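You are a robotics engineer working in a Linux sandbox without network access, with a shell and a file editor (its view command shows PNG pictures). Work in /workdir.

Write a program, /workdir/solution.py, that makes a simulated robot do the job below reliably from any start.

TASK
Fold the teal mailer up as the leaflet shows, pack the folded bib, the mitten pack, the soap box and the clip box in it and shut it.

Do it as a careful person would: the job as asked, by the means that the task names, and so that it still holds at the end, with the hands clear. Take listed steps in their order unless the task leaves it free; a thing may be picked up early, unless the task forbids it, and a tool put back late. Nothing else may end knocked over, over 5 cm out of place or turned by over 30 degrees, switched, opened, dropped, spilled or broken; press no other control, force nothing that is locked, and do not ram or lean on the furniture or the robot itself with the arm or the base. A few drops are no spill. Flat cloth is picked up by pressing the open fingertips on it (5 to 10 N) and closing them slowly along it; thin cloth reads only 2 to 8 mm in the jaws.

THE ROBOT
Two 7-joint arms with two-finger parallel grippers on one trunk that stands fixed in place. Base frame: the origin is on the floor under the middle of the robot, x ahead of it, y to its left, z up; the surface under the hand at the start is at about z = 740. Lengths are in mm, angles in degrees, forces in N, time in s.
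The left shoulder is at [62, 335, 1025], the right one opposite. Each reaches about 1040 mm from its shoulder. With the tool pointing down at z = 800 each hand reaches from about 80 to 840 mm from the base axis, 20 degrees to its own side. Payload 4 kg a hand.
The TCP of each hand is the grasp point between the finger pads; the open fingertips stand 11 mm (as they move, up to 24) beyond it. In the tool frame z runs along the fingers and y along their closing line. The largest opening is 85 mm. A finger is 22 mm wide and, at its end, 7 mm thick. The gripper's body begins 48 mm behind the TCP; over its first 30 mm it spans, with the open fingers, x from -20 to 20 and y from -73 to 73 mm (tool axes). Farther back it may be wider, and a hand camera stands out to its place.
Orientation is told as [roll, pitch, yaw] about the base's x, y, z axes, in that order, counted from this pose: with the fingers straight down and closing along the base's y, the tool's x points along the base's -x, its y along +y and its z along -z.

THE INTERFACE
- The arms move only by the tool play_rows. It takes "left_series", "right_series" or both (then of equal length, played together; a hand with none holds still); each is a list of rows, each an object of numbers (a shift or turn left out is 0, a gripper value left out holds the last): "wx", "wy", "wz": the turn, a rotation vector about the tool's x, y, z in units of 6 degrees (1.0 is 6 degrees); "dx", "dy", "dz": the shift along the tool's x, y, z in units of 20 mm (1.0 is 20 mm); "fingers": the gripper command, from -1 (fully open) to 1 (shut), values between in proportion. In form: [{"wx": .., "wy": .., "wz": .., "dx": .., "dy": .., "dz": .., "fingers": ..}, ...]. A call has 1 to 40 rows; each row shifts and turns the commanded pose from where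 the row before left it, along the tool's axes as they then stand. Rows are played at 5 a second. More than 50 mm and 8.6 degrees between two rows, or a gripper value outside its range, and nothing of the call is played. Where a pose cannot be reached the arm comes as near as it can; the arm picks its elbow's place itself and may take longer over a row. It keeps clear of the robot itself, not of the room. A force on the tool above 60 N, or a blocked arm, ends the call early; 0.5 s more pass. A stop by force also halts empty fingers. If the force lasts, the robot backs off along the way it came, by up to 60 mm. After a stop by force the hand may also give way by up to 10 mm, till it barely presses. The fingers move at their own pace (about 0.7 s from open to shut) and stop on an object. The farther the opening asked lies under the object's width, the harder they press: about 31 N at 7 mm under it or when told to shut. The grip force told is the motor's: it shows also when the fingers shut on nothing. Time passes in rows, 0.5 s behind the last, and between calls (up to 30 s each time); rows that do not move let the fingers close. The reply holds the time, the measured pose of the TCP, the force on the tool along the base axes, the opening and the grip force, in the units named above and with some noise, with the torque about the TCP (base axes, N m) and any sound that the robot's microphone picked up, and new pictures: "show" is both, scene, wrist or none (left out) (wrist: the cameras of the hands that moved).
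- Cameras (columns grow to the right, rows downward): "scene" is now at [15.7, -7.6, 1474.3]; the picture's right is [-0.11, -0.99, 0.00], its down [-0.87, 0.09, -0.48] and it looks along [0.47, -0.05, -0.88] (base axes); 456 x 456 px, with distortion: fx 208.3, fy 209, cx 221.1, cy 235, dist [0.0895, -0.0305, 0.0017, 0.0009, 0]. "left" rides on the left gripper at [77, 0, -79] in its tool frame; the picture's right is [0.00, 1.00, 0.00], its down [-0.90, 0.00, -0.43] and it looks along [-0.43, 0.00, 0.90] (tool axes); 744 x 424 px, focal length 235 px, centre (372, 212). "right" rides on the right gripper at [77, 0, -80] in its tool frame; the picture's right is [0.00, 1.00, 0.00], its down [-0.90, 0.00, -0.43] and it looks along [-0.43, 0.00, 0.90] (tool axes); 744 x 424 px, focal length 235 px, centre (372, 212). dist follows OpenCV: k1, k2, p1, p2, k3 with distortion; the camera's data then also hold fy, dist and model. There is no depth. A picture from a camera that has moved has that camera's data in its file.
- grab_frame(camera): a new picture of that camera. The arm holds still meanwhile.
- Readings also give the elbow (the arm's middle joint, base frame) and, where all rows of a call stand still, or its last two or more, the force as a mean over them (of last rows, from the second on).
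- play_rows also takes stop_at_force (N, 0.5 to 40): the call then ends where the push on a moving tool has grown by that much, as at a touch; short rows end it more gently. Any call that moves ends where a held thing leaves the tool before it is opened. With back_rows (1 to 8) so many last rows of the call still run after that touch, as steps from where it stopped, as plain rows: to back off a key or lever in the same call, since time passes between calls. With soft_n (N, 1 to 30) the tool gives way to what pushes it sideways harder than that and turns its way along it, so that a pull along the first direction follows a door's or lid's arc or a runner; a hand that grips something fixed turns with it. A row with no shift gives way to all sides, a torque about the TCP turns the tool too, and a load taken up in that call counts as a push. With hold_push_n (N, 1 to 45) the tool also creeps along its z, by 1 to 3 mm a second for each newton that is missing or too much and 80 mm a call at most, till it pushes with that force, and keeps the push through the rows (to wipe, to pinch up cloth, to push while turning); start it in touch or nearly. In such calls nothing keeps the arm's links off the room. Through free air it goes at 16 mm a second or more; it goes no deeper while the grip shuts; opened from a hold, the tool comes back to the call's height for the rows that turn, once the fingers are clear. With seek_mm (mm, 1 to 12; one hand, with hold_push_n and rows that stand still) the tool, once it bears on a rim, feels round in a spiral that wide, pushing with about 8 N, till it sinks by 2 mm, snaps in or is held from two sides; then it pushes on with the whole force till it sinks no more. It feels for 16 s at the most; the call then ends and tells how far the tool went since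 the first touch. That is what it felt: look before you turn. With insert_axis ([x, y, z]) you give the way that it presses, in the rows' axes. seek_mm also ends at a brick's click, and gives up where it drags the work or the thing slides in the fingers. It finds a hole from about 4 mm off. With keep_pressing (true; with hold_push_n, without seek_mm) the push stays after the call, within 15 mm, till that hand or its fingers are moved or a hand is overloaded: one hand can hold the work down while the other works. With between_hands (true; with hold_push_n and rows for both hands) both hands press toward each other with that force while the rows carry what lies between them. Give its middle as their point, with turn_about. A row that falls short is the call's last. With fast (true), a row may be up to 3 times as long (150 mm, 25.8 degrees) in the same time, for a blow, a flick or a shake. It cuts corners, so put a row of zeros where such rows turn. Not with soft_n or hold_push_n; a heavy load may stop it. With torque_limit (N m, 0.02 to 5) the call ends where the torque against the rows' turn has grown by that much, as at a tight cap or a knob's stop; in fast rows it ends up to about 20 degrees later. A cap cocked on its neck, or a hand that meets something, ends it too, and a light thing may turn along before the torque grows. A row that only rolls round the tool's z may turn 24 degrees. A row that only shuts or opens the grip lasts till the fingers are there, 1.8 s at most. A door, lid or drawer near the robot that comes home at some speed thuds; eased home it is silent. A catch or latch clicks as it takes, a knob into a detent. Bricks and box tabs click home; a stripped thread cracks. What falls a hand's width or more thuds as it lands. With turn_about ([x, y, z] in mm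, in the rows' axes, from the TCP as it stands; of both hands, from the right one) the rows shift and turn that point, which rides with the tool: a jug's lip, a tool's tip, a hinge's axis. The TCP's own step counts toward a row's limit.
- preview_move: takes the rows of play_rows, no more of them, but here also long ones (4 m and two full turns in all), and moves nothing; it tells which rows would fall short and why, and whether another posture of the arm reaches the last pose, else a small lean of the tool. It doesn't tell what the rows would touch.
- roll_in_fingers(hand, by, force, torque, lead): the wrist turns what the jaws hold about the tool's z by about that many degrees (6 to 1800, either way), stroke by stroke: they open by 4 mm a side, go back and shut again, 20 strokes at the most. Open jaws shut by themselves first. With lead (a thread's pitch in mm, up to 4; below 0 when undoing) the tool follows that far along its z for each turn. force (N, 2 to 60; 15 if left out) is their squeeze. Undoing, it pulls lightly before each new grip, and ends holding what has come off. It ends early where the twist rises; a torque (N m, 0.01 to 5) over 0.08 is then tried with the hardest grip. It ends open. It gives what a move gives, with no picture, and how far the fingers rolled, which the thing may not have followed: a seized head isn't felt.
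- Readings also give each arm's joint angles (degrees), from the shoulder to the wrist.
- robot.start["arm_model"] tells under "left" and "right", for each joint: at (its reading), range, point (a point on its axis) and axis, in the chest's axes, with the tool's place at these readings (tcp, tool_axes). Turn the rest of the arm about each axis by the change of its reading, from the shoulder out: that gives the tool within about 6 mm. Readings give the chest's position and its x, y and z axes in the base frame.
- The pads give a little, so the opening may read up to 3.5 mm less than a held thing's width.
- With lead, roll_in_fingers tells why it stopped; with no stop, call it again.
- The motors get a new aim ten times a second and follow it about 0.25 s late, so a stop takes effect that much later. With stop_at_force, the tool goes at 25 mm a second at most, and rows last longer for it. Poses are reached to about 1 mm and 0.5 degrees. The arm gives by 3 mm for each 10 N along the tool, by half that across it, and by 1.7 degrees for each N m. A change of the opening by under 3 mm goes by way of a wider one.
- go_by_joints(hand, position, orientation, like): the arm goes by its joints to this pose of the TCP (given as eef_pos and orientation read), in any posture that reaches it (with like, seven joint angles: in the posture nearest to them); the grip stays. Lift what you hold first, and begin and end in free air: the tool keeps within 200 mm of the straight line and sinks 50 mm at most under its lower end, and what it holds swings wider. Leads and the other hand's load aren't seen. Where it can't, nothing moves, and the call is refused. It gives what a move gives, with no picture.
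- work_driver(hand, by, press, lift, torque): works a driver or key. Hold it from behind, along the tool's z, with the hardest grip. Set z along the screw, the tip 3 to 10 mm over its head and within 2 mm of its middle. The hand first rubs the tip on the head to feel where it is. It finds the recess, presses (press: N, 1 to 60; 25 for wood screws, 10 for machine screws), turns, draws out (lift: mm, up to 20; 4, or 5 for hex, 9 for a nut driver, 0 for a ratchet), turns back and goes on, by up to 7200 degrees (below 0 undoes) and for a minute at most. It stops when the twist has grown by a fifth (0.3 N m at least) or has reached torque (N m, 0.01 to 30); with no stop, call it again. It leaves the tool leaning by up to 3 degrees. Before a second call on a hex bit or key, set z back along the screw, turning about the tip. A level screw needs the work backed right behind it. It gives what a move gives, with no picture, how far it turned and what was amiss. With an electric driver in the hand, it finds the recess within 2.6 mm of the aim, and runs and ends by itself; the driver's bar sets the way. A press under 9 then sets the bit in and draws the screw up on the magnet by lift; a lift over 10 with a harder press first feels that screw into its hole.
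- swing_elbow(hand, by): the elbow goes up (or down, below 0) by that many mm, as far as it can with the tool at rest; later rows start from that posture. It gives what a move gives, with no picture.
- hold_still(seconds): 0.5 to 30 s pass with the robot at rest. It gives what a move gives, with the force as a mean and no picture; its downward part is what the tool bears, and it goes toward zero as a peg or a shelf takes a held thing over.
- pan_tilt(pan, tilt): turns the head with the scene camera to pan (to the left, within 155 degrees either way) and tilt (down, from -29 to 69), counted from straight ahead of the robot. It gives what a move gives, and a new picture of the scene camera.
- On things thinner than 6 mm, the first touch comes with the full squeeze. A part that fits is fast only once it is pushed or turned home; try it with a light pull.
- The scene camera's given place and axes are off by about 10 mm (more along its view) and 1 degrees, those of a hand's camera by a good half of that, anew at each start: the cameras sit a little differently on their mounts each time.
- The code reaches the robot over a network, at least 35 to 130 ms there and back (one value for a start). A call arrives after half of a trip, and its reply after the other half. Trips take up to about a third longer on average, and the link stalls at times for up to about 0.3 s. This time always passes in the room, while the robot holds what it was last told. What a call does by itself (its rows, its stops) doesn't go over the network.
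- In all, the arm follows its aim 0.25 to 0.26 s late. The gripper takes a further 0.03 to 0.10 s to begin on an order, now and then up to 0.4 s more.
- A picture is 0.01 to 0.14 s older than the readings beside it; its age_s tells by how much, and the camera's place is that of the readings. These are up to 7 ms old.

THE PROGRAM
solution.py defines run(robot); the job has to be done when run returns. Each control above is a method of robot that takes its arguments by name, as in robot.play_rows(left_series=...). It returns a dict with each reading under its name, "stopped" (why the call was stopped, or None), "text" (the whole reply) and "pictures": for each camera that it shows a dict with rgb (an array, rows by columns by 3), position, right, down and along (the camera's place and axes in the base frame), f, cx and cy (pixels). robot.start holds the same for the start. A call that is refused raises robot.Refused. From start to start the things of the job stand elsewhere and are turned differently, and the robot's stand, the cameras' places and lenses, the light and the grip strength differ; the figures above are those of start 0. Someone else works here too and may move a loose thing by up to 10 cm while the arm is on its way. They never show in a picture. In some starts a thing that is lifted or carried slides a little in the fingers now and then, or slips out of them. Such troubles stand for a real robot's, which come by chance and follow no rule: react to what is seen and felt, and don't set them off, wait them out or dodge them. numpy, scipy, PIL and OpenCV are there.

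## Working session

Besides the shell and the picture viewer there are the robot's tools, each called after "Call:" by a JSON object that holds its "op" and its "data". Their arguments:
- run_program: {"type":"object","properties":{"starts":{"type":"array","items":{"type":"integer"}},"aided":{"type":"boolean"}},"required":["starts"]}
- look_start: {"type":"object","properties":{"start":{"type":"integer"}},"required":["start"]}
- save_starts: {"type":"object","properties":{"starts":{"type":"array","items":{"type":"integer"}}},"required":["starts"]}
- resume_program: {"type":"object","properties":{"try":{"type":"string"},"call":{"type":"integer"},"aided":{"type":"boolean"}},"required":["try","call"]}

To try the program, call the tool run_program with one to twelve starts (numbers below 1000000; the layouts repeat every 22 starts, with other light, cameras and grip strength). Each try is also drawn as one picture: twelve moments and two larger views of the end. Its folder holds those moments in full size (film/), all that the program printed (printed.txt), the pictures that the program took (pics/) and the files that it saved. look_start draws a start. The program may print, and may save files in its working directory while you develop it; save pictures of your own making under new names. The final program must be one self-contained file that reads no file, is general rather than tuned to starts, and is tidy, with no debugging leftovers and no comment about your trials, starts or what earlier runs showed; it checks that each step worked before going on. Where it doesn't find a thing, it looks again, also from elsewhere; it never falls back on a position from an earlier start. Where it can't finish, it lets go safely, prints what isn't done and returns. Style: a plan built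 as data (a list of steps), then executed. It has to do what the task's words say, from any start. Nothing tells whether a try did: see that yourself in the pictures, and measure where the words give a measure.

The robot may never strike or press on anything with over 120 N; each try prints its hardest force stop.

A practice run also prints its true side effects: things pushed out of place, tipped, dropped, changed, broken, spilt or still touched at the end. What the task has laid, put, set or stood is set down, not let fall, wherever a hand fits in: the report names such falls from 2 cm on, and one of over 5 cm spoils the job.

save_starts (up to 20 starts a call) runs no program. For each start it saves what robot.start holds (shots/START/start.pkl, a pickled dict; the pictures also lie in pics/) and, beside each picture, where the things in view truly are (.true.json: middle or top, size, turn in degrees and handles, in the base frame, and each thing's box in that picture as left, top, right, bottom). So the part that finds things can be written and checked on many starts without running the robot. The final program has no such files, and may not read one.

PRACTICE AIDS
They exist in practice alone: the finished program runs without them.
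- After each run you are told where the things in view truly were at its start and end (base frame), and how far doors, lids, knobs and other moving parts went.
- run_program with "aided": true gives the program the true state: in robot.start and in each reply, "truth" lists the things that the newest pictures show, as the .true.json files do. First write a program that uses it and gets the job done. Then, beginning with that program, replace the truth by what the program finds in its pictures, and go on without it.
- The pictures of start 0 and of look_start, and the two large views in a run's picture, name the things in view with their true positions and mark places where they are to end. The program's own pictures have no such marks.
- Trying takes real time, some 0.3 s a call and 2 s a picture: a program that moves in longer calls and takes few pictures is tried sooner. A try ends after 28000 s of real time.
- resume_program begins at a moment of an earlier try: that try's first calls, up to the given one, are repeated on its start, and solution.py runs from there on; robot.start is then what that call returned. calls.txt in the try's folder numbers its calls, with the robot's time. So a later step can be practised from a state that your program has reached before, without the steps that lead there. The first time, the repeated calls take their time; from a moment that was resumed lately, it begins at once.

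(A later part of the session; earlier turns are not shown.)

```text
truly, at the start (base frame, mm): teal mailer middle [498.0, -16.0, 741.0], turned -69.0 degrees; folded bib middle [511.0, 327.0, 748.0], turned 178.0 degrees; teal mailer inside top [502.0, -14.0, 743.0], turned -69.0 degrees; mitten pack middle [690.0, 303.0, 748.0], turned -34.0 degrees; soap box middle [555.0, -378.0, 749.0], turned -69.0 degrees; clip box middle [734.0, -165.0, 748.0], turned -105.0 degrees; teal mailer right front ear middle [459.0, -167.0, 741.0], turned to -0.0 degrees (shut 90.0, open 0.0); teal mailer right inner wall middle [572.0, -206.0, 741.0], turned to 0.0 degrees (shut 90.0, open 0.0); teal mailer right wall top middle [559.0, -174.0, 741.0], turned to 0.0 degrees (shut 90.0, open 0.0); teal mailer right outer wall middle [547.0, -142.0, 741.0], turned to -0.0 degrees (shut 90.0, open 0.0); teal mailer left inner wall middle [425.0, 175.0, 741.0], turned to 0.0 degrees (shut 90.0, open 0.0); teal mailer left wall top middle [437.0, 143.0, 741.0], turned to 0.0 degrees (shut 90.0, open 0.0); teal mailer left back ear middle [537.0, 135.0, 741.0], turned to 0.0 degrees (shut 90.0, open 0.0); teal mailer right back ear middle [629.0, -102.0, 741.0], turned to 0.0 degrees (shut 90.0, open 0.0); teal mailer left outer wall middle [450.0, 110.0, 741.0], turned to -0.0 degrees (shut 90.0, open 0.0); teal mailer front wall middle [413.0, -49.0, 741.0], turned to 0.0 degrees (shut 90.0, open 0.0)
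truly, at the end (base frame, mm): teal mailer middle [513.0, -3.0, 741.0], turned -89.0 degrees; folded bib middle [518.0, 57.0, 751.0], turned 1.0 degrees; teal mailer inside top [517.0, -3.0, 743.0], turned -89.0 degrees; mitten pack middle [521.0, -61.0, 751.0], turned -179.0 degrees; soap box middle [543.0, -3.0, 752.0], turned 91.0 degrees; clip box middle [493.0, -5.0, 751.0], turned -91.0 degrees; teal mailer left wall top middle [511.0, 97.0, 805.0], turned to 90.4 degrees (shut 90.0, open 0.0); teal mailer right wall top middle [515.0, -103.0, 805.0], turned to 88.2 degrees (shut 90.0, open 0.0); teal mailer left outer wall middle [511.0, 101.0, 773.0], turned to 89.6 degrees (shut 90.0, open 0.0); teal mailer right outer wall middle [515.0, -106.0, 773.0], turned to 89.6 degrees (shut 90.0, open 0.0); teal mailer left lid wing middle [512.0, 90.0, 779.0], turned to 89.1 degrees (shut 90.0, open 0.0); teal mailer right lid wing middle [515.0, -94.0, 779.0], turned to 91.3 degrees (shut 90.0, open 0.0); teal mailer left inner wall middle [511.0, 94.0, 773.0], turned to 89.0 degrees (shut 90.0, open 0.0); teal mailer right front ear middle [479.0, -103.0, 774.0], turned to 89.5 degrees (shut 90.0, open 0.0); teal mailer right inner wall middle [515.0, -99.0, 774.0], turned to 91.1 degrees (shut 90.0, open 0.0); teal mailer lid middle [513.0, -3.0, 802.0], turned to 91.0 degrees (shut 90.0, open 0.0)
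truly, parts that move: teal mailer right front ear turns from 90 (shut) to 0 (open) degrees: -0 at the start, -0 to 151.4 on the way, 89.5 at the end; teal mailer right inner wall turns from 90 (shut) to 0 (open) degrees: 0 at the start, 0 to 109.4 on the way, 91.1 at the end; teal mailer right wall top turns from 90 (shut) to 0 (open) degrees: 0 at the start, 0 to 99.5 on the way, 88.2 at the end; teal mailer right outer wall turns from 90 (shut) to 0 (open) degrees: -0 at the start, -0 to 90.4 on the way, 89.6 at the end; teal mailer left inner wall turns from 90 (shut) to 0 (open) degrees: 0 at the start, 0 to 110.1 on the way, 89 at the end; teal mailer left wall top turns from 90 (shut) to 0 (open) degrees: 0 at the start, -0.5 to 99.6 on the way, 90.4 at the end; teal mailer left back ear turns from 90 (shut) to 0 (open) degrees: 0 at the start, -42.3 to 145.3 on the way, 89.5 at the end; teal mailer right back ear turns from 90 (shut) to 0 (open) degrees: 0 at the start, -42.3 to 150.8 on the way, 89.5 at the end
The mailer is folded, packed and shut.

start 124: the program ran to its end; ended at 1532 s after 525 calls; force stops 0; side effects: none; picture: runs/087_start124/film.png
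truly, at the start (base frame, mm): teal mailer middle [504.0, 24.0, 741.0], turned -97.0 degrees; folded bib middle [533.0, 453.0, 748.0], turned 2.0 degrees; teal mailer inside top [508.0, 24.0, 743.0], turned -97.0 degrees; mitten pack middle [695.0, 351.0, 748.0], turned -142.0 degrees; soap box middle [602.0, -296.0, 749.0], turned -175.0 degrees; clip box middle [664.0, -234.0, 748.0], turned -180.0 degrees; teal mailer left inner wall middle [530.0, 227.0, 741.0], turned to 0.0 degrees (shut 90.0, open 0.0); teal mailer left wall top middle [525.0, 192.0, 741.0], turned to 0.0 degrees (shut 90.0, open 0.0); teal mailer left outer wall middle [521.0, 158.0, 741.0], turned to -0.0 degrees (shut 90.0, open 0.0); teal mailer left front ear middle [430.0, 161.0, 741.0], turned to -0.0 degrees (shut 90.0, open 0.0); teal mailer left back ear middle [610.0, 138.0, 741.0], turned to 0.0 degrees (shut 90.0, open 0.0); teal mailer right inner wall middle [478.0, -178.0, 741.0], turned to 0.0 degrees (shut 90.0, open 0.0); teal mailer right wall top middle [482.0, -144.0, 741.0], turned to 0.0 degrees (shut 90.0, open 0.0); teal mailer right front ear middle [398.0, -90.0, 741.0], turned to -0.0 degrees (shut 90.0, open 0.0); teal mailer right outer wall middle [487.0, -110.0, 741.0], turned to -0.0 degrees (shut 90.0, open 0.0); teal mailer left lid wing middle [700.0, 115.0, 741.0], turned to 0.0 degrees (shut 90.0, open 0.0)
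truly, at the end (base frame, mm): teal mailer middle [524.0, -5.0, 741.0], turned -90.0 degrees; folded bib middle [527.0, 54.0, 751.0], turned -179.0 degrees; teal mailer inside top [528.0, -5.0, 743.0], turned -90.0 degrees; mitten pack middle [529.0, -64.0, 751.0], turned -178.0 degrees; soap box middle [551.0, -5.0, 752.0], turned 91.0 degrees; clip box middle [504.0, -6.0, 751.0], turned -90.0 degrees; teal mailer left wall top middle [523.0, 95.0, 805.0], turned to 89.8 degrees (shut 90.0, open 0.0); teal mailer right wall top middle [524.0, -105.0, 805.0], turned to 89.9 degrees (shut 90.0, open 0.0); teal mailer left outer wall middle [523.0, 98.0, 773.0], turned to 89.6 degrees (shut 90.0, open 0.0); teal mailer right outer wall middle [524.0, -109.0, 773.0], turned to 89.6 degrees (shut 90.0, open 0.0); teal mailer left lid wing middle [523.0, 84.0, 779.0], turned to 95.6 degrees (shut 90.0, open 0.0); teal mailer right lid wing middle [524.0, -97.0, 779.0], turned to 91.0 degrees (shut 90.0, open 0.0); teal mailer right inner wall middle [524.0, -102.0, 774.0], turned to 89.4 degrees (shut 90.0, open 0.0); teal mailer right front ear middle [489.0, -106.0, 773.0], turned to 89.5 degrees (shut 90.0, open 0.0); blue plug middle [582.0, -555.0, 746.0], turned -90.0 degrees; teal mailer lid middle [524.0, -5.0, 802.0], turned to 90.9 degrees (shut 90.0, open 0.0)
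truly, parts that move: teal mailer left inner wall turns from 90 (shut) to 0 (open) degrees: 0 at the start, 0 to 109.5 on the way, 89.6 at the end; teal mailer left wall top turns from 90 (shut) to 0 (open) degrees: 0 at the start, -0.5 to 99.5 on the way, 89.8 at the end; teal mailer left outer wall turns from 90 (shut) to 0 (open) degrees: -0 at the start, -0.1 to 90.4 on the way, 89.6 at the end; teal mailer left front ear turns from 90 (shut) to 0 (open) degrees: -0 at the start, -0 to 152.1 on the way, 89.5 at the end; teal mailer left back ear turns from 90 (shut) to 0 (open) degrees: 0 at the start, -46 to 147 on the way, 89.5 at the end; teal mailer right inner wall turns from 90 (shut) to 0 (open) degrees: 0 at the start, 0 to 109.7 on the way, 89.4 at the end; teal mailer right wall top turns from 90 (shut) to 0 (open) degrees: 0 at the start, 0 to 99.3 on the way, 89.9 at the end; teal mailer right front ear turns from 90 (shut) to 0 (open) degrees: -0 at the start, -0 to 150 on the way, 89.5 at the end
The mailer is folded, packed and shut.

start 125: the program ran to its end; ended at 1468 s after 508 calls; force stops 0; side effects: none; picture: runs/087_start125/film.png
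truly, at the start (base frame, mm): teal mailer middle [599.0, -8.0, 741.0], turned -79.0 degrees; folded bib middle [540.0, 315.0, 748.0], turned -66.0 degrees; teal mailer inside top [603.0, -7.0, 743.0], turned -79.0 degrees; mitten pack middle [716.0, 288.0, 748.0], turned 34.0 degrees; soap box middle [568.0, -337.0, 749.0], turned -130.0 degrees; clip box middle [762.0, -401.0, 748.0], turned -69.0 degrees; teal mailer left inner wall middle [561.0, 193.0, 741.0], turned to 0.0 degrees (shut 90.0, open 0.0); teal mailer left wall top middle [568.0, 159.0, 741.0], turned to 0.0 degrees (shut 90.0, open 0.0); teal mailer left front ear middle [486.0, 100.0, 741.0], turned to -0.0 degrees (shut 90.0, open 0.0); teal mailer left outer wall middle [574.0, 125.0, 741.0], turned to -0.0 degrees (shut 90.0, open 0.0); teal mailer left back ear middle [665.0, 134.0, 741.0], turned to 0.0 degrees (shut 90.0, open 0.0); teal mailer right front ear middle [533.0, -149.0, 741.0], turned to -0.0 degrees (shut 90.0, open 0.0); teal mailer front wall middle [509.0, -25.0, 741.0], turned to 0.0 degrees (shut 90.0, open 0.0); teal mailer left lid wing middle [758.0, 139.0, 741.0], turned to 0.0 degrees (shut 90.0, open 0.0); teal mailer right outer wall middle [623.0, -141.0, 741.0], turned to -0.0 degrees (shut 90.0, open 0.0); teal mailer right wall top middle [630.0, -175.0, 741.0], turned to 0.0 degrees (shut 90.0, open 0.0)
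truly, at the end (base frame, mm): teal mailer middle [540.0, -25.0, 741.0], turned -90.0 degrees; folded bib middle [546.0, 33.0, 751.0], turned 180.0 degrees; teal mailer inside top [544.0, -25.0, 743.0], turned -90.0 degrees; mitten pack middle [546.0, -87.0, 751.0], turned 1.0 degrees; soap box middle [568.0, -24.0, 752.0], turned -89.0 degrees; clip box middle [521.0, -24.0, 751.0], turned -90.0 degrees; teal mailer left wall top middle [540.0, 75.0, 804.0], turned to 92.8 degrees (shut 90.0, open 0.0); teal mailer right wall top middle [539.0, -125.0, 805.0], turned to 90.3 degrees (shut 90.0, open 0.0); teal mailer left outer wall middle [540.0, 78.0, 773.0], turned to 89.6 degrees (shut 90.0, open 0.0); teal mailer right outer wall middle [539.0, -129.0, 773.0], turned to 89.6 degrees (shut 90.0, open 0.0); teal mailer left lid wing middle [540.0, 65.0, 779.0], turned to 95.4 degrees (shut 90.0, open 0.0); teal mailer right lid wing middle [540.0, -115.0, 779.0], turned to 95.3 degrees (shut 90.0, open 0.0); teal mailer right inner wall middle [539.0, -122.0, 773.0], turned to 89.0 degrees (shut 90.0, open 0.0); teal mailer right front ear middle [505.0, -125.0, 772.0], turned to 89.5 degrees (shut 90.0, open 0.0); teal mailer lid middle [540.0, -25.0, 802.0], turned to 90.9 degrees (shut 90.0, open 0.0); teal mailer front wall middle [478.0, -25.0, 773.0], turned to 88.6 degrees (shut 90.0, open 0.0)
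truly, parts that move: teal mailer left inner wall turns from 90 (shut) to 0 (open) degrees: 0 at the start, 0 to 99.2 on the way, 86.6 at the end; teal mailer left wall top turns from 90 (shut) to 0 (open) degrees: 0 at the start, -0.5 to 99.5 on the way, 92.8 at the end; teal mailer left front ear turns from 90 (shut) to 0 (open) degrees: -0 at the start, -0 to 153 on the way, 89.7 at the end; teal mailer left outer wall turns from 90 (shut) to 0 (open) degrees: -0 at the start, -0 to 90.4 on the way, 89.6 at the end; teal mailer left back ear turns from 90 (shut) to 0 (open) degrees: 0 at the start, -39.7 to 145.5 on the way, 89.5 at the end; teal mailer right front ear turns from 90 (shut) to 0 (open) degrees: -0 at the start, -0 to 152.5 on the way, 89.5 at the end; teal mailer front wall turns from 90 (shut) to 0 (open) degrees: 0 at the start, 0 to 90 on the way, 88.6 at the end; teal mailer left lid wing turns from 90 (shut) to 0 (open) degrees: 0 at the start, 0 to 162 on the way, 95.4 at the end
The mailer is folded, packed and shut.

start 126: the program ran to its end; ended at 1522 s after 504 calls; force stops 0; side effects: none; picture: runs/087_start126/film.png
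truly, at the start (base frame, mm): teal mailer middle [532.0, -49.0, 741.0], turned -89.0 degrees; folded bib middle [453.0, 278.0, 748.0], turned 110.0 degrees; teal mailer inside top [536.0, -49.0, 743.0], turned -89.0 degrees; mitten pack middle [686.0, 250.0, 748.0], turned 176.0 degrees; soap box middle [661.0, -301.0, 749.0], turned -147.0 degrees; clip box middle [617.0, -448.0, 748.0], turned -106.0 degrees; teal mailer right inner wall middle [534.0, -253.0, 741.0], turned to 0.0 degrees (shut 90.0, open 0.0); teal mailer right wall top middle [534.0, -219.0, 741.0], turned to 0.0 degrees (shut 90.0, open 0.0); teal mailer right outer wall middle [534.0, -184.0, 741.0], turned to -0.0 degrees (shut 90.0, open 0.0); teal mailer right front ear middle [443.0, -177.0, 741.0], turned to -0.0 degrees (shut 90.0, open 0.0); teal mailer right back ear middle [624.0, -175.0, 741.0], turned to 0.0 degrees (shut 90.0, open 0.0); teal mailer left front ear middle [440.0, 77.0, 741.0], turned to -0.0 degrees (shut 90.0, open 0.0); teal mailer left inner wall middle [530.0, 155.0, 741.0], turned to 0.0 degrees (shut 90.0, open 0.0); teal mailer left wall top middle [530.0, 121.0, 741.0], turned to 0.0 degrees (shut 90.0, open 0.0); teal mailer left outer wall middle [531.0, 86.0, 741.0], turned to -0.0 degrees (shut 90.0, open 0.0); teal mailer right lid wing middle [717.0, -163.0, 741.0], turned to 0.0 degrees (shut 90.0, open 0.0)
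truly, at the end (base frame, mm): teal mailer middle [523.0, -8.0, 741.0], turned -91.0 degrees; folded bib middle [530.0, 52.0, 751.0], turned -1.0 degrees; teal mailer inside top [527.0, -8.0, 743.0], turned -91.0 degrees; mitten pack middle [530.0, -68.0, 751.0], turned 0.0 degrees; soap box middle [552.0, -8.0, 752.0], turned -91.0 degrees; clip box middle [506.0, -9.0, 751.0], turned 89.0 degrees; teal mailer left wall top middle [524.0, 92.0, 805.0], turned to 90.4 degrees (shut 90.0, open 0.0); teal mailer right wall top middle [522.0, -108.0, 805.0], turned to 90.1 degrees (shut 90.0, open 0.0); teal mailer left outer wall middle [525.0, 96.0, 773.0], turned to 89.6 degrees (shut 90.0, open 0.0); teal mailer right outer wall middle [522.0, -111.0, 773.0], turned to 89.6 degrees (shut 90.0, open 0.0); teal mailer left lid wing middle [525.0, 82.0, 779.0], turned to 95.1 degrees (shut 90.0, open 0.0); teal mailer left inner wall middle [524.0, 88.0, 773.0], turned to 89.0 degrees (shut 90.0, open 0.0); teal mailer right inner wall middle [522.0, -104.0, 773.0], turned to 89.2 degrees (shut 90.0, open 0.0); teal mailer right lid wing middle [523.0, -98.0, 779.0], turned to 95.5 degrees (shut 90.0, open 0.0); teal mailer right front ear middle [488.0, -108.0, 772.0], turned to 89.5 degrees (shut 90.0, open 0.0); teal mailer lid middle [524.0, -8.0, 802.0], turned to 91.0 degrees (shut 90.0, open 0.0)
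truly, parts that move: teal mailer right inner wall turns from 90 (shut) to 0 (open) degrees: 0 at the start, 0 to 110.1 on the way, 89.2 at the end; teal mailer right wall top turns from 90 (shut) to 0 (open) degrees: 0 at the start, -0.1 to 99.4 on the way, 90.1 at the end; teal mailer right outer wall turns from 90 (shut) to 0 (open) degrees: -0 at the start, -0 to 90.4 on the way, 89.6 at the end; teal mailer right front ear turns from 90 (shut) to 0 (open) degrees: -0 at the start, -0 to 152.3 on the way, 89.5 at the end; teal mailer right back ear turns from 90 (shut) to 0 (open) degrees: 0 at the start, -39.7 to 152.5 on the way, 89.5 at the end; teal mailer left front ear turns from 90 (shut) to 0 (open) degrees: -0 at the start, -0 to 151.6 on the way, 89.5 at the end; teal mailer left inner wall turns from 90 (shut) to 0 (open) degrees: 0 at the start, 0 to 109.3 on the way, 89 at the end; teal mailer left wall top turns from 90 (shut) to 0 (open) degrees: 0 at the start, -0.5 to 99.3 on the way, 90.4 at the end
The mailer is folded, packed and shut.
```

```bash
cd /workdir; cmp solution.py keep/v8.py && echo same; python - <<'P'
from PIL import Image
import glob
fs=sorted(glob.glob('runs/087*/film.png'))
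W=Image.new('RGB',(1600,1200))
for i,f in enumerate(fs): W.paste(Image.open(f).crop((120,600,520,1000)),(400*(i%4),400*(i//4)))
W.save('pics/end087.png')
P
ls runs/087_start115; ls runs/087_start115/pics | head -6; head -5 runs/087_start115/calls.txt; grep -il "left the tool" runs/087*/*.txt; for d in runs/087*; do echo $d $(ls $d/pics/*.png | wc -l) $(awk '{print $4}' $d/calls.txt | sort | uniq -c | tr '\n' ' '); done; cat $(ls runs/087_start115/pics/*.json | tail -1)
```

```text
same
calls.txt
film
film.png
pics
printed.txt
solution.py
000_left.json
000_left.png
000_right.json
000_right.png
000_scene.json
000_scene.png
1 16.4 s go_by_joints
2 17.8 s go_by_joints
3 17.9 s grab_frame
4 18.1 s grab_frame
5 21.2 s go_by_joints
runs/087_start115 63 101 go_by_joints 60 grab_frame 37 hold_still 319 play_rows
runs/087_start116 59 96 go_by_joints 56 grab_frame 20 hold_still 332 play_rows
runs/087_start117 56 93 go_by_joints 53 grab_frame 28 hold_still 302 play_rows
runs/087_start118 56 91 go_by_joints 53 grab_frame 36 hold_still 310 play_rows
runs/087_start119 60 99 go_by_joints 57 grab_frame 22 hold_still 329 play_rows
runs/087_start120 56 91 go_by_joints 53 grab_frame 50 hold_still 302 play_rows
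runs/087_start121 68 106 go_by_joints 65 grab_frame 23 hold_still 354 play_rows
runs/087_start122 62 98 go_by_joints 59 grab_frame 35 hold_still 348 play_rows
runs/087_start123 65 105 go_by_joints 62 grab_frame 26 hold_still 340 play_rows
runs/087_start124 68 105 go_by_joints 65 grab_frame 30 hold_still 325 play_rows
runs/087_start125 59 94 go_by_joints 56 grab_frame 30 hold_still 328 play_rows
runs/087_start126 63 100 go_by_joints 60 grab_frame 22 hold_still 322 play_rows
{"position": [687.9, -71.0, 1129.8], "right": [-0.0093, -1.0, -0.0023], "down": [-0.9624, 0.0084, 0.2715], "along": [-0.2714, 0.0049, -0.9625], "f": 235.2, "cx": 372.0, "cy": 212.0, "age_s": 0.026}
```

View /workdir/pics/end087.png

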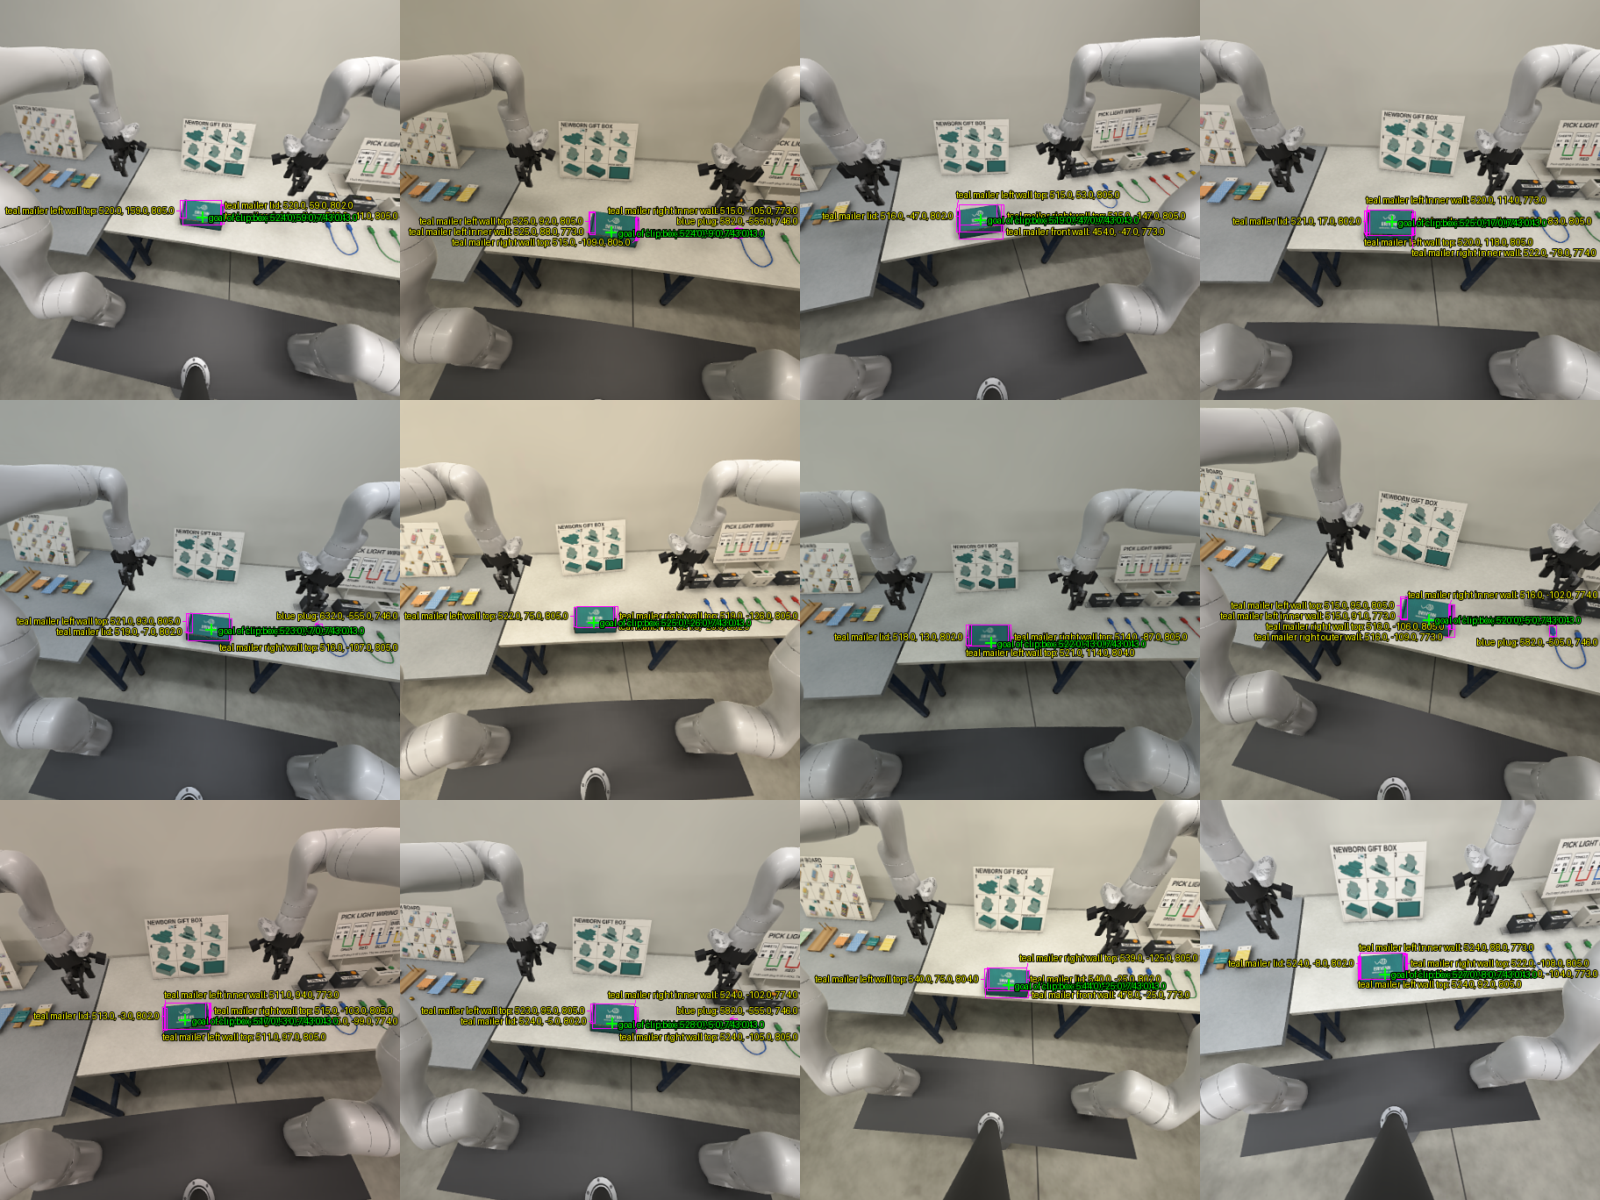

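Call:
{"op": "run_program", "data": {"starts": [127,128,129,130,131,132,133,134,201,136], "aided": false}}

```text
start 127: the program ran to its end; ended at 1498 s after 499 calls; force stops 0; side effects: none; picture: runs/088_start127/film.png
truly, at the start (base frame, mm): teal mailer middle [583.0, -118.0, 741.0], turned -103.0 degrees; folded bib middle [803.0, 52.0, 748.0], turned -162.0 degrees; teal mailer inside top [587.0, -119.0, 743.0], turned -103.0 degrees; mitten pack middle [517.0, 226.0, 748.0], turned 28.0 degrees; soap box middle [670.0, -379.0, 749.0], turned 116.0 degrees; clip box middle [599.0, -516.0, 748.0], turned 79.0 degrees; teal mailer right inner wall middle [535.0, -317.0, 741.0], turned to 0.0 degrees (shut 90.0, open 0.0); teal mailer right wall top middle [543.0, -284.0, 741.0], turned to 0.0 degrees (shut 90.0, open 0.0); teal mailer left front ear middle [524.0, 26.0, 741.0], turned to -0.0 degrees (shut 90.0, open 0.0); teal mailer right outer wall middle [551.0, -250.0, 741.0], turned to -0.0 degrees (shut 90.0, open 0.0); teal mailer right back ear middle [642.0, -263.0, 741.0], turned to 0.0 degrees (shut 90.0, open 0.0); teal mailer right front ear middle [465.0, -221.0, 741.0], turned to -0.0 degrees (shut 90.0, open 0.0); teal mailer left inner wall middle [630.0, 80.0, 741.0], turned to 0.0 degrees (shut 90.0, open 0.0); teal mailer left wall top middle [622.0, 47.0, 741.0], turned to 0.0 degrees (shut 90.0, open 0.0); teal mailer left outer wall middle [614.0, 13.0, 741.0], turned to -0.0 degrees (shut 90.0, open 0.0); teal mailer front wall middle [494.0, -97.0, 741.0], turned to 0.0 degrees (shut 90.0, open 0.0)
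truly, at the end (base frame, mm): teal mailer middle [517.0, -9.0, 741.0], turned -90.0 degrees; folded bib middle [520.0, 52.0, 751.0], turned -179.0 degrees; teal mailer inside top [521.0, -9.0, 743.0], turned -90.0 degrees; mitten pack middle [521.0, -66.0, 751.0], turned -179.0 degrees; soap box middle [547.0, -9.0, 752.0], turned 90.0 degrees; clip box middle [500.0, -10.0, 751.0], turned -90.0 degrees; teal mailer left wall top middle [516.0, 92.0, 805.0], turned to 89.3 degrees (shut 90.0, open 0.0); teal mailer right wall top middle [518.0, -109.0, 805.0], turned to 89.7 degrees (shut 90.0, open 0.0); teal mailer left outer wall middle [516.0, 95.0, 773.0], turned to 89.6 degrees (shut 90.0, open 0.0); teal mailer right outer wall middle [518.0, -112.0, 773.0], turned to 89.6 degrees (shut 90.0, open 0.0); teal mailer left lid wing middle [516.0, 82.0, 779.0], turned to 94.0 degrees (shut 90.0, open 0.0); teal mailer left inner wall middle [516.0, 88.0, 774.0], turned to 90.0 degrees (shut 90.0, open 0.0); teal mailer right lid wing middle [518.0, -99.0, 779.0], turned to 94.4 degrees (shut 90.0, open 0.0); teal mailer right inner wall middle [517.0, -105.0, 774.0], turned to 89.7 degrees (shut 90.0, open 0.0); teal mailer right front ear middle [484.0, -109.0, 772.0], turned to 89.5 degrees (shut 90.0, open 0.0); teal mailer right back ear middle [550.0, -108.0, 771.0], turned to 89.5 degrees (shut 90.0, open 0.0)
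truly, parts that move: teal mailer right inner wall turns from 90 (shut) to 0 (open) degrees: 0 at the start, 0 to 108.6 on the way, 89.7 at the end; teal mailer right wall top turns from 90 (shut) to 0 (open) degrees: 0 at the start, -0.1 to 99.4 on the way, 89.7 at the end; teal mailer left front ear turns from 90 (shut) to 0 (open) degrees: -0 at the start, -0 to 150.3 on the way, 89.5 at the end; teal mailer right outer wall turns from 90 (shut) to 0 (open) degrees: -0 at the start, -0 to 90.4 on the way, 89.6 at the end; teal mailer right back ear turns from 90 (shut) to 0 (open) degrees: 0 at the start, -27.9 to 152.9 on the way, 89.5 at the end; teal mailer right front ear turns from 90 (shut) to 0 (open) degrees: -0 at the start, -0 to 151.6 on the way, 89.5 at the end; teal mailer left inner wall turns from 90 (shut) to 0 (open) degrees: 0 at the start, 0 to 109 on the way, 90 at the end; teal mailer left wall top turns from 90 (shut) to 0 (open) degrees: 0 at the start, -0.5 to 99.1 on the way, 89.3 at the end
The mailer is folded, packed and shut.

start 128: the program ran to its end; ended at 1621 s after 539 calls; force stops 0; side effects: none; picture: runs/088_start128/film.png
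truly, at the start (base frame, mm): teal mailer middle [477.0, -50.0, 741.0], turned -118.0 degrees; folded bib middle [430.0, 190.0, 748.0], turned 92.0 degrees; teal mailer inside top [480.0, -52.0, 743.0], turned -118.0 degrees; mitten pack middle [694.0, 98.0, 748.0], turned 110.0 degrees; soap box middle [574.0, -369.0, 749.0], turned 158.0 degrees; clip box middle [443.0, -357.0, 748.0], turned -127.0 degrees; teal mailer left inner wall middle [572.0, 130.0, 741.0], turned to 0.0 degrees (shut 90.0, open 0.0); teal mailer left wall top middle [556.0, 100.0, 741.0], turned to 0.0 degrees (shut 90.0, open 0.0); teal mailer left front ear middle [455.0, 104.0, 741.0], turned to -0.0 degrees (shut 90.0, open 0.0); teal mailer left outer wall middle [539.0, 69.0, 741.0], turned to -0.0 degrees (shut 90.0, open 0.0); teal mailer right lid wing middle [585.0, -238.0, 741.0], turned to 0.0 degrees (shut 90.0, open 0.0); teal mailer right back ear middle [498.0, -205.0, 741.0], turned to 0.0 degrees (shut 90.0, open 0.0); teal mailer right inner wall middle [382.0, -231.0, 741.0], turned to 0.0 degrees (shut 90.0, open 0.0); teal mailer right wall top middle [398.0, -201.0, 741.0], turned to 0.0 degrees (shut 90.0, open 0.0); teal mailer left back ear middle [616.0, 20.0, 741.0], turned to 0.0 degrees (shut 90.0, open 0.0); teal mailer right outer wall middle [414.0, -170.0, 741.0], turned to -0.0 degrees (shut 90.0, open 0.0)
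truly, at the end (base frame, mm): teal mailer middle [520.0, -8.0, 741.0], turned -92.0 degrees; folded bib middle [528.0, 50.0, 751.0], turned -2.0 degrees; teal mailer inside top [524.0, -9.0, 743.0], turned -92.0 degrees; mitten pack middle [529.0, -69.0, 751.0], turned -2.0 degrees; soap box middle [548.0, -11.0, 752.0], turned -92.0 degrees; clip box middle [501.0, -10.0, 751.0], turned -92.0 degrees; teal mailer left wall top middle [523.0, 92.0, 805.0], turned to 90.4 degrees (shut 90.0, open 0.0); teal mailer right wall top middle [518.0, -109.0, 805.0], turned to 89.3 degrees (shut 90.0, open 0.0); teal mailer left outer wall middle [523.0, 95.0, 773.0], turned to 89.6 degrees (shut 90.0, open 0.0); teal mailer right outer wall middle [518.0, -112.0, 773.0], turned to 89.6 degrees (shut 90.0, open 0.0); teal mailer left lid wing middle [523.0, 82.0, 779.0], turned to 94.8 degrees (shut 90.0, open 0.0); teal mailer right front ear middle [483.0, -108.0, 773.0], turned to 89.5 degrees (shut 90.0, open 0.0); teal mailer right lid wing middle [518.0, -98.0, 779.0], turned to 95.0 degrees (shut 90.0, open 0.0); teal mailer right inner wall middle [518.0, -105.0, 774.0], turned to 90.0 degrees (shut 90.0, open 0.0); teal mailer lid middle [520.0, -8.0, 802.0], turned to 91.0 degrees (shut 90.0, open 0.0); teal mailer tuck flap middle [462.0, -7.0, 772.0], turned to 88.6 degrees (shut 90.0, open 0.0)
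truly, parts that move: teal mailer left inner wall turns from 90 (shut) to 0 (open) degrees: 0 at the start, 0 to 109.9 on the way, 88.9 at the end; teal mailer left wall top turns from 90 (shut) to 0 (open) degrees: 0 at the start, -0.5 to 99.1 on the way, 90.4 at the end; teal mailer left front ear turns from 90 (shut) to 0 (open) degrees: -0 at the start, -0 to 159.8 on the way, 89.8 at the end; teal mailer left outer wall turns from 90 (shut) to 0 (open) degrees: -0 at the start, -0.2 to 90.4 on the way, 89.6 at the end; teal mailer right lid wing turns from 90 (shut) to 0 (open) degrees: 0 at the start, 0 to 160.4 on the way, 95 at the end; teal mailer right back ear turns from 90 (shut) to 0 (open) degrees: 0 at the start, -41.1 to 148.1 on the way, 89.5 at the end; teal mailer right inner wall turns from 90 (shut) to 0 (open) degrees: 0 at the start, 0 to 109.3 on the way, 90 at the end; teal mailer right wall top turns from 90 (shut) to 0 (open) degrees: 0 at the start, -0.1 to 99.5 on the way, 89.3 at the end
The mailer is folded, packed and shut.

start 129: the program ran to its end; ended at 1483 s after 502 calls; force stops 0; side effects: none; picture: runs/088_start129/film.png
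truly, at the start (base frame, mm): teal mailer middle [575.0, 17.0, 741.0], turned -117.0 degrees; folded bib middle [603.0, 438.0, 748.0], turned 95.0 degrees; teal mailer inside top [578.0, 15.0, 743.0], turned -117.0 degrees; mitten pack middle [714.0, 301.0, 748.0], turned 83.0 degrees; soap box middle [506.0, -314.0, 749.0], turned -2.0 degrees; clip box middle [581.0, -236.0, 748.0], turned -106.0 degrees; teal mailer left front ear middle [551.0, 171.0, 741.0], turned to -0.0 degrees (shut 90.0, open 0.0); teal mailer right inner wall middle [482.0, -166.0, 741.0], turned to 0.0 degrees (shut 90.0, open 0.0); teal mailer right wall top middle [498.0, -135.0, 741.0], turned to 0.0 degrees (shut 90.0, open 0.0); teal mailer right outer wall middle [514.0, -104.0, 741.0], turned to -0.0 degrees (shut 90.0, open 0.0); teal mailer right back ear middle [598.0, -138.0, 741.0], turned to 0.0 degrees (shut 90.0, open 0.0); teal mailer left outer wall middle [636.0, 137.0, 741.0], turned to -0.0 degrees (shut 90.0, open 0.0); teal mailer front wall middle [493.0, 58.0, 741.0], turned to 0.0 degrees (shut 90.0, open 0.0); teal mailer left wall top middle [652.0, 168.0, 741.0], turned to 0.0 degrees (shut 90.0, open 0.0); teal mailer right front ear middle [436.0, -56.0, 741.0], turned to -0.0 degrees (shut 90.0, open 0.0); teal mailer left inner wall middle [667.0, 199.0, 741.0], turned to 0.0 degrees (shut 90.0, open 0.0)
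truly, at the end (base frame, mm): teal mailer middle [517.0, -4.0, 741.0], turned -90.0 degrees; folded bib middle [525.0, 54.0, 751.0], turned 0.0 degrees; teal mailer inside top [521.0, -4.0, 743.0], turned -90.0 degrees; mitten pack middle [525.0, -65.0, 751.0], turned 2.0 degrees; soap box middle [541.0, -6.0, 752.0], turned 89.0 degrees; clip box middle [498.0, -6.0, 751.0], turned -91.0 degrees; teal mailer left wall top middle [517.0, 96.0, 805.0], turned to 89.7 degrees (shut 90.0, open 0.0); teal mailer right wall top middle [517.0, -104.0, 805.0], turned to 90.1 degrees (shut 90.0, open 0.0); teal mailer left outer wall middle [517.0, 99.0, 773.0], turned to 89.6 degrees (shut 90.0, open 0.0); teal mailer right outer wall middle [517.0, -108.0, 773.0], turned to 89.6 degrees (shut 90.0, open 0.0); teal mailer left lid wing middle [518.0, 87.0, 779.0], turned to 92.2 degrees (shut 90.0, open 0.0); teal mailer right front ear middle [482.0, -104.0, 773.0], turned to 89.5 degrees (shut 90.0, open 0.0); teal mailer right lid wing middle [517.0, -94.0, 779.0], turned to 95.3 degrees (shut 90.0, open 0.0); teal mailer right inner wall middle [517.0, -101.0, 773.0], turned to 89.2 degrees (shut 90.0, open 0.0); teal mailer lid middle [518.0, -4.0, 802.0], turned to 90.9 degrees (shut 90.0, open 0.0); blue plug middle [633.0, -555.0, 746.0], turned -90.0 degrees
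truly, parts that move: teal mailer left front ear turns from 90 (shut) to 0 (open) degrees: -0 at the start, -0 to 153.3 on the way, 89.5 at the end; teal mailer right inner wall turns from 90 (shut) to 0 (open) degrees: 0 at the start, 0 to 109.4 on the way, 89.2 at the end; teal mailer right wall top turns from 90 (shut) to 0 (open) degrees: 0 at the start, 0 to 99.3 on the way, 90.1 at the end; teal mailer right outer wall turns from 90 (shut) to 0 (open) degrees: -0 at the start, -0 to 90.3 on the way, 89.6 at the end; teal mailer right back ear turns from 90 (shut) to 0 (open) degrees: 0 at the start, -43.6 to 152.4 on the way, 89.5 at the end; teal mailer left outer wall turns from 90 (shut) to 0 (open) degrees: -0 at the start, -0.2 to 90.4 on the way, 89.6 at the end; teal mailer front wall turns from 90 (shut) to 0 (open) degrees: 0 at the start, 0 to 89.8 on the way, 86.7 at the end; teal mailer left wall top turns from 90 (shut) to 0 (open) degrees: 0 at the start, -0.5 to 99.4 on the way, 89.7 at the end
The mailer is folded, packed and shut.

start 130: the program ran to its end; ended at 1390 s after 461 calls; force stops 0; side effects: none; picture: runs/088_start130/film.png
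truly, at the start (base frame, mm): teal mailer middle [562.0, -1.0, 741.0], turned -89.0 degrees; folded bib middle [711.0, 230.0, 748.0], turned -142.0 degrees; teal mailer inside top [566.0, -1.0, 743.0], turned -89.0 degrees; mitten pack middle [543.0, 352.0, 748.0], turned -77.0 degrees; soap box middle [512.0, -411.0, 749.0], turned 149.0 degrees; clip box middle [699.0, -221.0, 748.0], turned 49.0 degrees; teal mailer left inner wall middle [556.0, 203.0, 741.0], turned to 0.0 degrees (shut 90.0, open 0.0); teal mailer left wall top middle [557.0, 169.0, 741.0], turned to 0.0 degrees (shut 90.0, open 0.0); teal mailer left front ear middle [468.0, 124.0, 741.0], turned to -0.0 degrees (shut 90.0, open 0.0); teal mailer left outer wall middle [558.0, 134.0, 741.0], turned to -0.0 degrees (shut 90.0, open 0.0); teal mailer right front ear middle [474.0, -130.0, 741.0], turned to -0.0 degrees (shut 90.0, open 0.0); teal mailer left back ear middle [649.0, 129.0, 741.0], turned to 0.0 degrees (shut 90.0, open 0.0); teal mailer right wall top middle [566.0, -171.0, 741.0], turned to 0.0 degrees (shut 90.0, open 0.0); teal mailer right inner wall middle [567.0, -205.0, 741.0], turned to 0.0 degrees (shut 90.0, open 0.0); teal mailer right outer wall middle [565.0, -136.0, 741.0], turned to -0.0 degrees (shut 90.0, open 0.0); teal mailer front wall middle [470.0, -3.0, 741.0], turned to 0.0 degrees (shut 90.0, open 0.0)
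truly, at the end (base frame, mm): teal mailer middle [520.0, -7.0, 741.0], turned -89.0 degrees; folded bib middle [527.0, 51.0, 751.0], turned 180.0 degrees; teal mailer inside top [524.0, -7.0, 743.0], turned -89.0 degrees; mitten pack middle [529.0, -67.0, 751.0], turned -179.0 degrees; soap box middle [546.0, -7.0, 752.0], turned -89.0 degrees; clip box middle [500.0, -6.0, 751.0], turned 90.0 degrees; teal mailer left wall top middle [519.0, 94.0, 805.0], turned to 89.6 degrees (shut 90.0, open 0.0); teal mailer right wall top middle [521.0, -107.0, 805.0], turned to 89.8 degrees (shut 90.0, open 0.0); teal mailer left outer wall middle [519.0, 97.0, 773.0], turned to 89.6 degrees (shut 90.0, open 0.0); teal mailer right outer wall middle [521.0, -110.0, 773.0], turned to 89.6 degrees (shut 90.0, open 0.0); teal mailer left lid wing middle [519.0, 84.0, 779.0], turned to 93.6 degrees (shut 90.0, open 0.0); teal mailer right inner wall middle [521.0, -103.0, 774.0], turned to 89.6 degrees (shut 90.0, open 0.0); teal mailer right lid wing middle [521.0, -96.0, 779.0], turned to 95.3 degrees (shut 90.0, open 0.0); teal mailer right front ear middle [487.0, -107.0, 772.0], turned to 89.5 degrees (shut 90.0, open 0.0); teal mailer lid middle [520.0, -7.0, 802.0], turned to 91.0 degrees (shut 90.0, open 0.0); teal mailer front wall middle [459.0, -7.0, 773.0], turned to 89.1 degrees (shut 90.0, open 0.0)
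truly, parts that move: teal mailer left inner wall turns from 90 (shut) to 0 (open) degrees: 0 at the start, 0 to 109.8 on the way, 89.7 at the end; teal mailer left wall top turns from 90 (shut) to 0 (open) degrees: 0 at the start, -0.5 to 99 on the way, 89.6 at the end; teal mailer left front ear turns from 90 (shut) to 0 (open) degrees: -0 at the start, -0 to 151.2 on the way, 89.5 at the end; teal mailer left outer wall turns from 90 (shut) to 0 (open) degrees: -0 at the start, -0.6 to 90.4 on the way, 89.6 at the end; teal mailer right front ear turns from 90 (shut) to 0 (open) degrees: -0 at the start, -0 to 150.9 on the way, 89.5 at the end; teal mailer left back ear turns from 90 (shut) to 0 (open) degrees: 0 at the start, -27.9 to 145.6 on the way, 89.5 at the end; teal mailer right wall top turns from 90 (shut) to 0 (open) degrees: 0 at the start, -0.1 to 99.3 on the way, 89.8 at the end; teal mailer right inner wall turns from 90 (shut) to 0 (open) degrees: 0 at the start, 0 to 109.2 on the way, 89.6 at the end
The mailer is folded, packed and shut.

start 131: the program ran to its end; ended at 1498 s after 525 calls; force stops 0; side effects: none; picture: runs/088_start131/film.png
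truly, at the start (base frame, mm): teal mailer middle [506.0, -135.0, 741.0], turned -82.0 degrees; folded bib middle [402.0, 174.0, 748.0], turned -82.0 degrees; teal mailer inside top [510.0, -134.0, 743.0], turned -82.0 degrees; mitten pack middle [562.0, 287.0, 748.0], turned 49.0 degrees; soap box middle [472.0, -468.0, 749.0], turned -4.0 degrees; clip box middle [672.0, -353.0, 748.0], turned -4.0 degrees; teal mailer right inner wall middle [535.0, -337.0, 741.0], turned to 0.0 degrees (shut 90.0, open 0.0); teal mailer left inner wall middle [478.0, 67.0, 741.0], turned to 0.0 degrees (shut 90.0, open 0.0); teal mailer left wall top middle [482.0, 33.0, 741.0], turned to 0.0 degrees (shut 90.0, open 0.0); teal mailer left outer wall middle [487.0, -1.0, 741.0], turned to -0.0 degrees (shut 90.0, open 0.0); teal mailer right wall top middle [530.0, -303.0, 741.0], turned to 0.0 degrees (shut 90.0, open 0.0); teal mailer left front ear middle [399.0, -22.0, 741.0], turned to -0.0 degrees (shut 90.0, open 0.0); teal mailer right outer wall middle [525.0, -268.0, 741.0], turned to -0.0 degrees (shut 90.0, open 0.0); teal mailer left back ear middle [578.0, 4.0, 741.0], turned to 0.0 degrees (shut 90.0, open 0.0); teal mailer right front ear middle [434.0, -273.0, 741.0], turned to -0.0 degrees (shut 90.0, open 0.0); teal mailer right back ear middle [614.0, -248.0, 741.0], turned to 0.0 degrees (shut 90.0, open 0.0)
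truly, at the end (base frame, mm): teal mailer middle [517.0, 0.0, 741.0], turned -89.0 degrees; folded bib middle [523.0, 57.0, 751.0], turned 179.0 degrees; teal mailer inside top [521.0, 0.0, 743.0], turned -89.0 degrees; mitten pack middle [525.0, -61.0, 751.0], turned 1.0 degrees; soap box middle [548.0, -1.0, 752.0], turned 90.0 degrees; clip box middle [498.0, -1.0, 751.0], turned 91.0 degrees; teal mailer left wall top middle [515.0, 100.0, 804.0], turned to 92.0 degrees (shut 90.0, open 0.0); teal mailer right wall top middle [518.0, -101.0, 805.0], turned to 89.0 degrees (shut 90.0, open 0.0); teal mailer left outer wall middle [515.0, 103.0, 773.0], turned to 89.6 degrees (shut 90.0, open 0.0); teal mailer right outer wall middle [518.0, -104.0, 773.0], turned to 89.6 degrees (shut 90.0, open 0.0); teal mailer left lid wing middle [516.0, 89.0, 779.0], turned to 97.1 degrees (shut 90.0, open 0.0); teal mailer right front ear middle [482.0, -101.0, 774.0], turned to 89.5 degrees (shut 90.0, open 0.0); teal mailer right inner wall middle [518.0, -97.0, 774.0], turned to 90.3 degrees (shut 90.0, open 0.0); teal mailer right lid wing middle [518.0, -90.0, 779.0], turned to 96.2 degrees (shut 90.0, open 0.0); teal mailer right back ear middle [551.0, -100.0, 771.0], turned to 89.5 degrees (shut 90.0, open 0.0); teal mailer lid middle [517.0, 0.0, 802.0], turned to 90.8 degrees (shut 90.0, open 0.0)
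truly, parts that move: teal mailer right inner wall turns from 90 (shut) to 0 (open) degrees: 0 at the start, 0 to 109.5 on the way, 90.3 at the end; teal mailer left inner wall turns from 90 (shut) to 0 (open) degrees: 0 at the start, 0 to 109.7 on the way, 87.4 at the end; teal mailer left wall top turns from 90 (shut) to 0 (open) degrees: 0 at the start, -0.5 to 99.1 on the way, 92 at the end; teal mailer left outer wall turns from 90 (shut) to 0 (open) degrees: -0 at the start, -0.1 to 90.2 on the way, 89.6 at the end; teal mailer right wall top turns from 90 (shut) to 0 (open) degrees: 0 at the start, 0 to 99.6 on the way, 89 at the end; teal mailer left front ear turns from 90 (shut) to 0 (open) degrees: -0 at the start, -0 to 153.1 on the way, 89.5 at the end; teal mailer right outer wall turns from 90 (shut) to 0 (open) degrees: -0 at the start, -0 to 90.4 on the way, 89.6 at the end; teal mailer left back ear turns from 90 (shut) to 0 (open) degrees: 0 at the start, -48.6 to 146 on the way, 89.5 at the end
The mailer is folded, packed and shut.

start 132: the program ran to its end; ended at 1609 s after 565 calls; force stops 0; side effects: none; picture: runs/088_start132/film.png
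truly, at the start (base frame, mm): teal mailer middle [590.0, -63.0, 741.0], turned -107.0 degrees; folded bib middle [553.0, 210.0, 748.0], turned -49.0 degrees; teal mailer inside top [594.0, -64.0, 743.0], turned -107.0 degrees; mitten pack middle [537.0, 321.0, 748.0], turned 35.0 degrees; soap box middle [542.0, -471.0, 749.0], turned 72.0 degrees; clip box middle [746.0, -412.0, 748.0], turned 40.0 degrees; teal mailer left front ear middle [541.0, 85.0, 741.0], turned to -0.0 degrees (shut 90.0, open 0.0); teal mailer left wall top middle [640.0, 99.0, 741.0], turned to 0.0 degrees (shut 90.0, open 0.0); teal mailer left inner wall middle [650.0, 132.0, 741.0], turned to 0.0 degrees (shut 90.0, open 0.0); teal mailer left outer wall middle [630.0, 66.0, 741.0], turned to -0.0 degrees (shut 90.0, open 0.0); teal mailer right inner wall middle [530.0, -258.0, 741.0], turned to 0.0 degrees (shut 90.0, open 0.0); teal mailer right wall top middle [540.0, -225.0, 741.0], turned to 0.0 degrees (shut 90.0, open 0.0); teal mailer front wall middle [503.0, -36.0, 741.0], turned to 0.0 degrees (shut 90.0, open 0.0); teal mailer right front ear middle [466.0, -157.0, 741.0], turned to -0.0 degrees (shut 90.0, open 0.0); teal mailer right outer wall middle [550.0, -192.0, 741.0], turned to -0.0 degrees (shut 90.0, open 0.0); teal mailer left back ear middle [714.0, 32.0, 741.0], turned to 0.0 degrees (shut 90.0, open 0.0)
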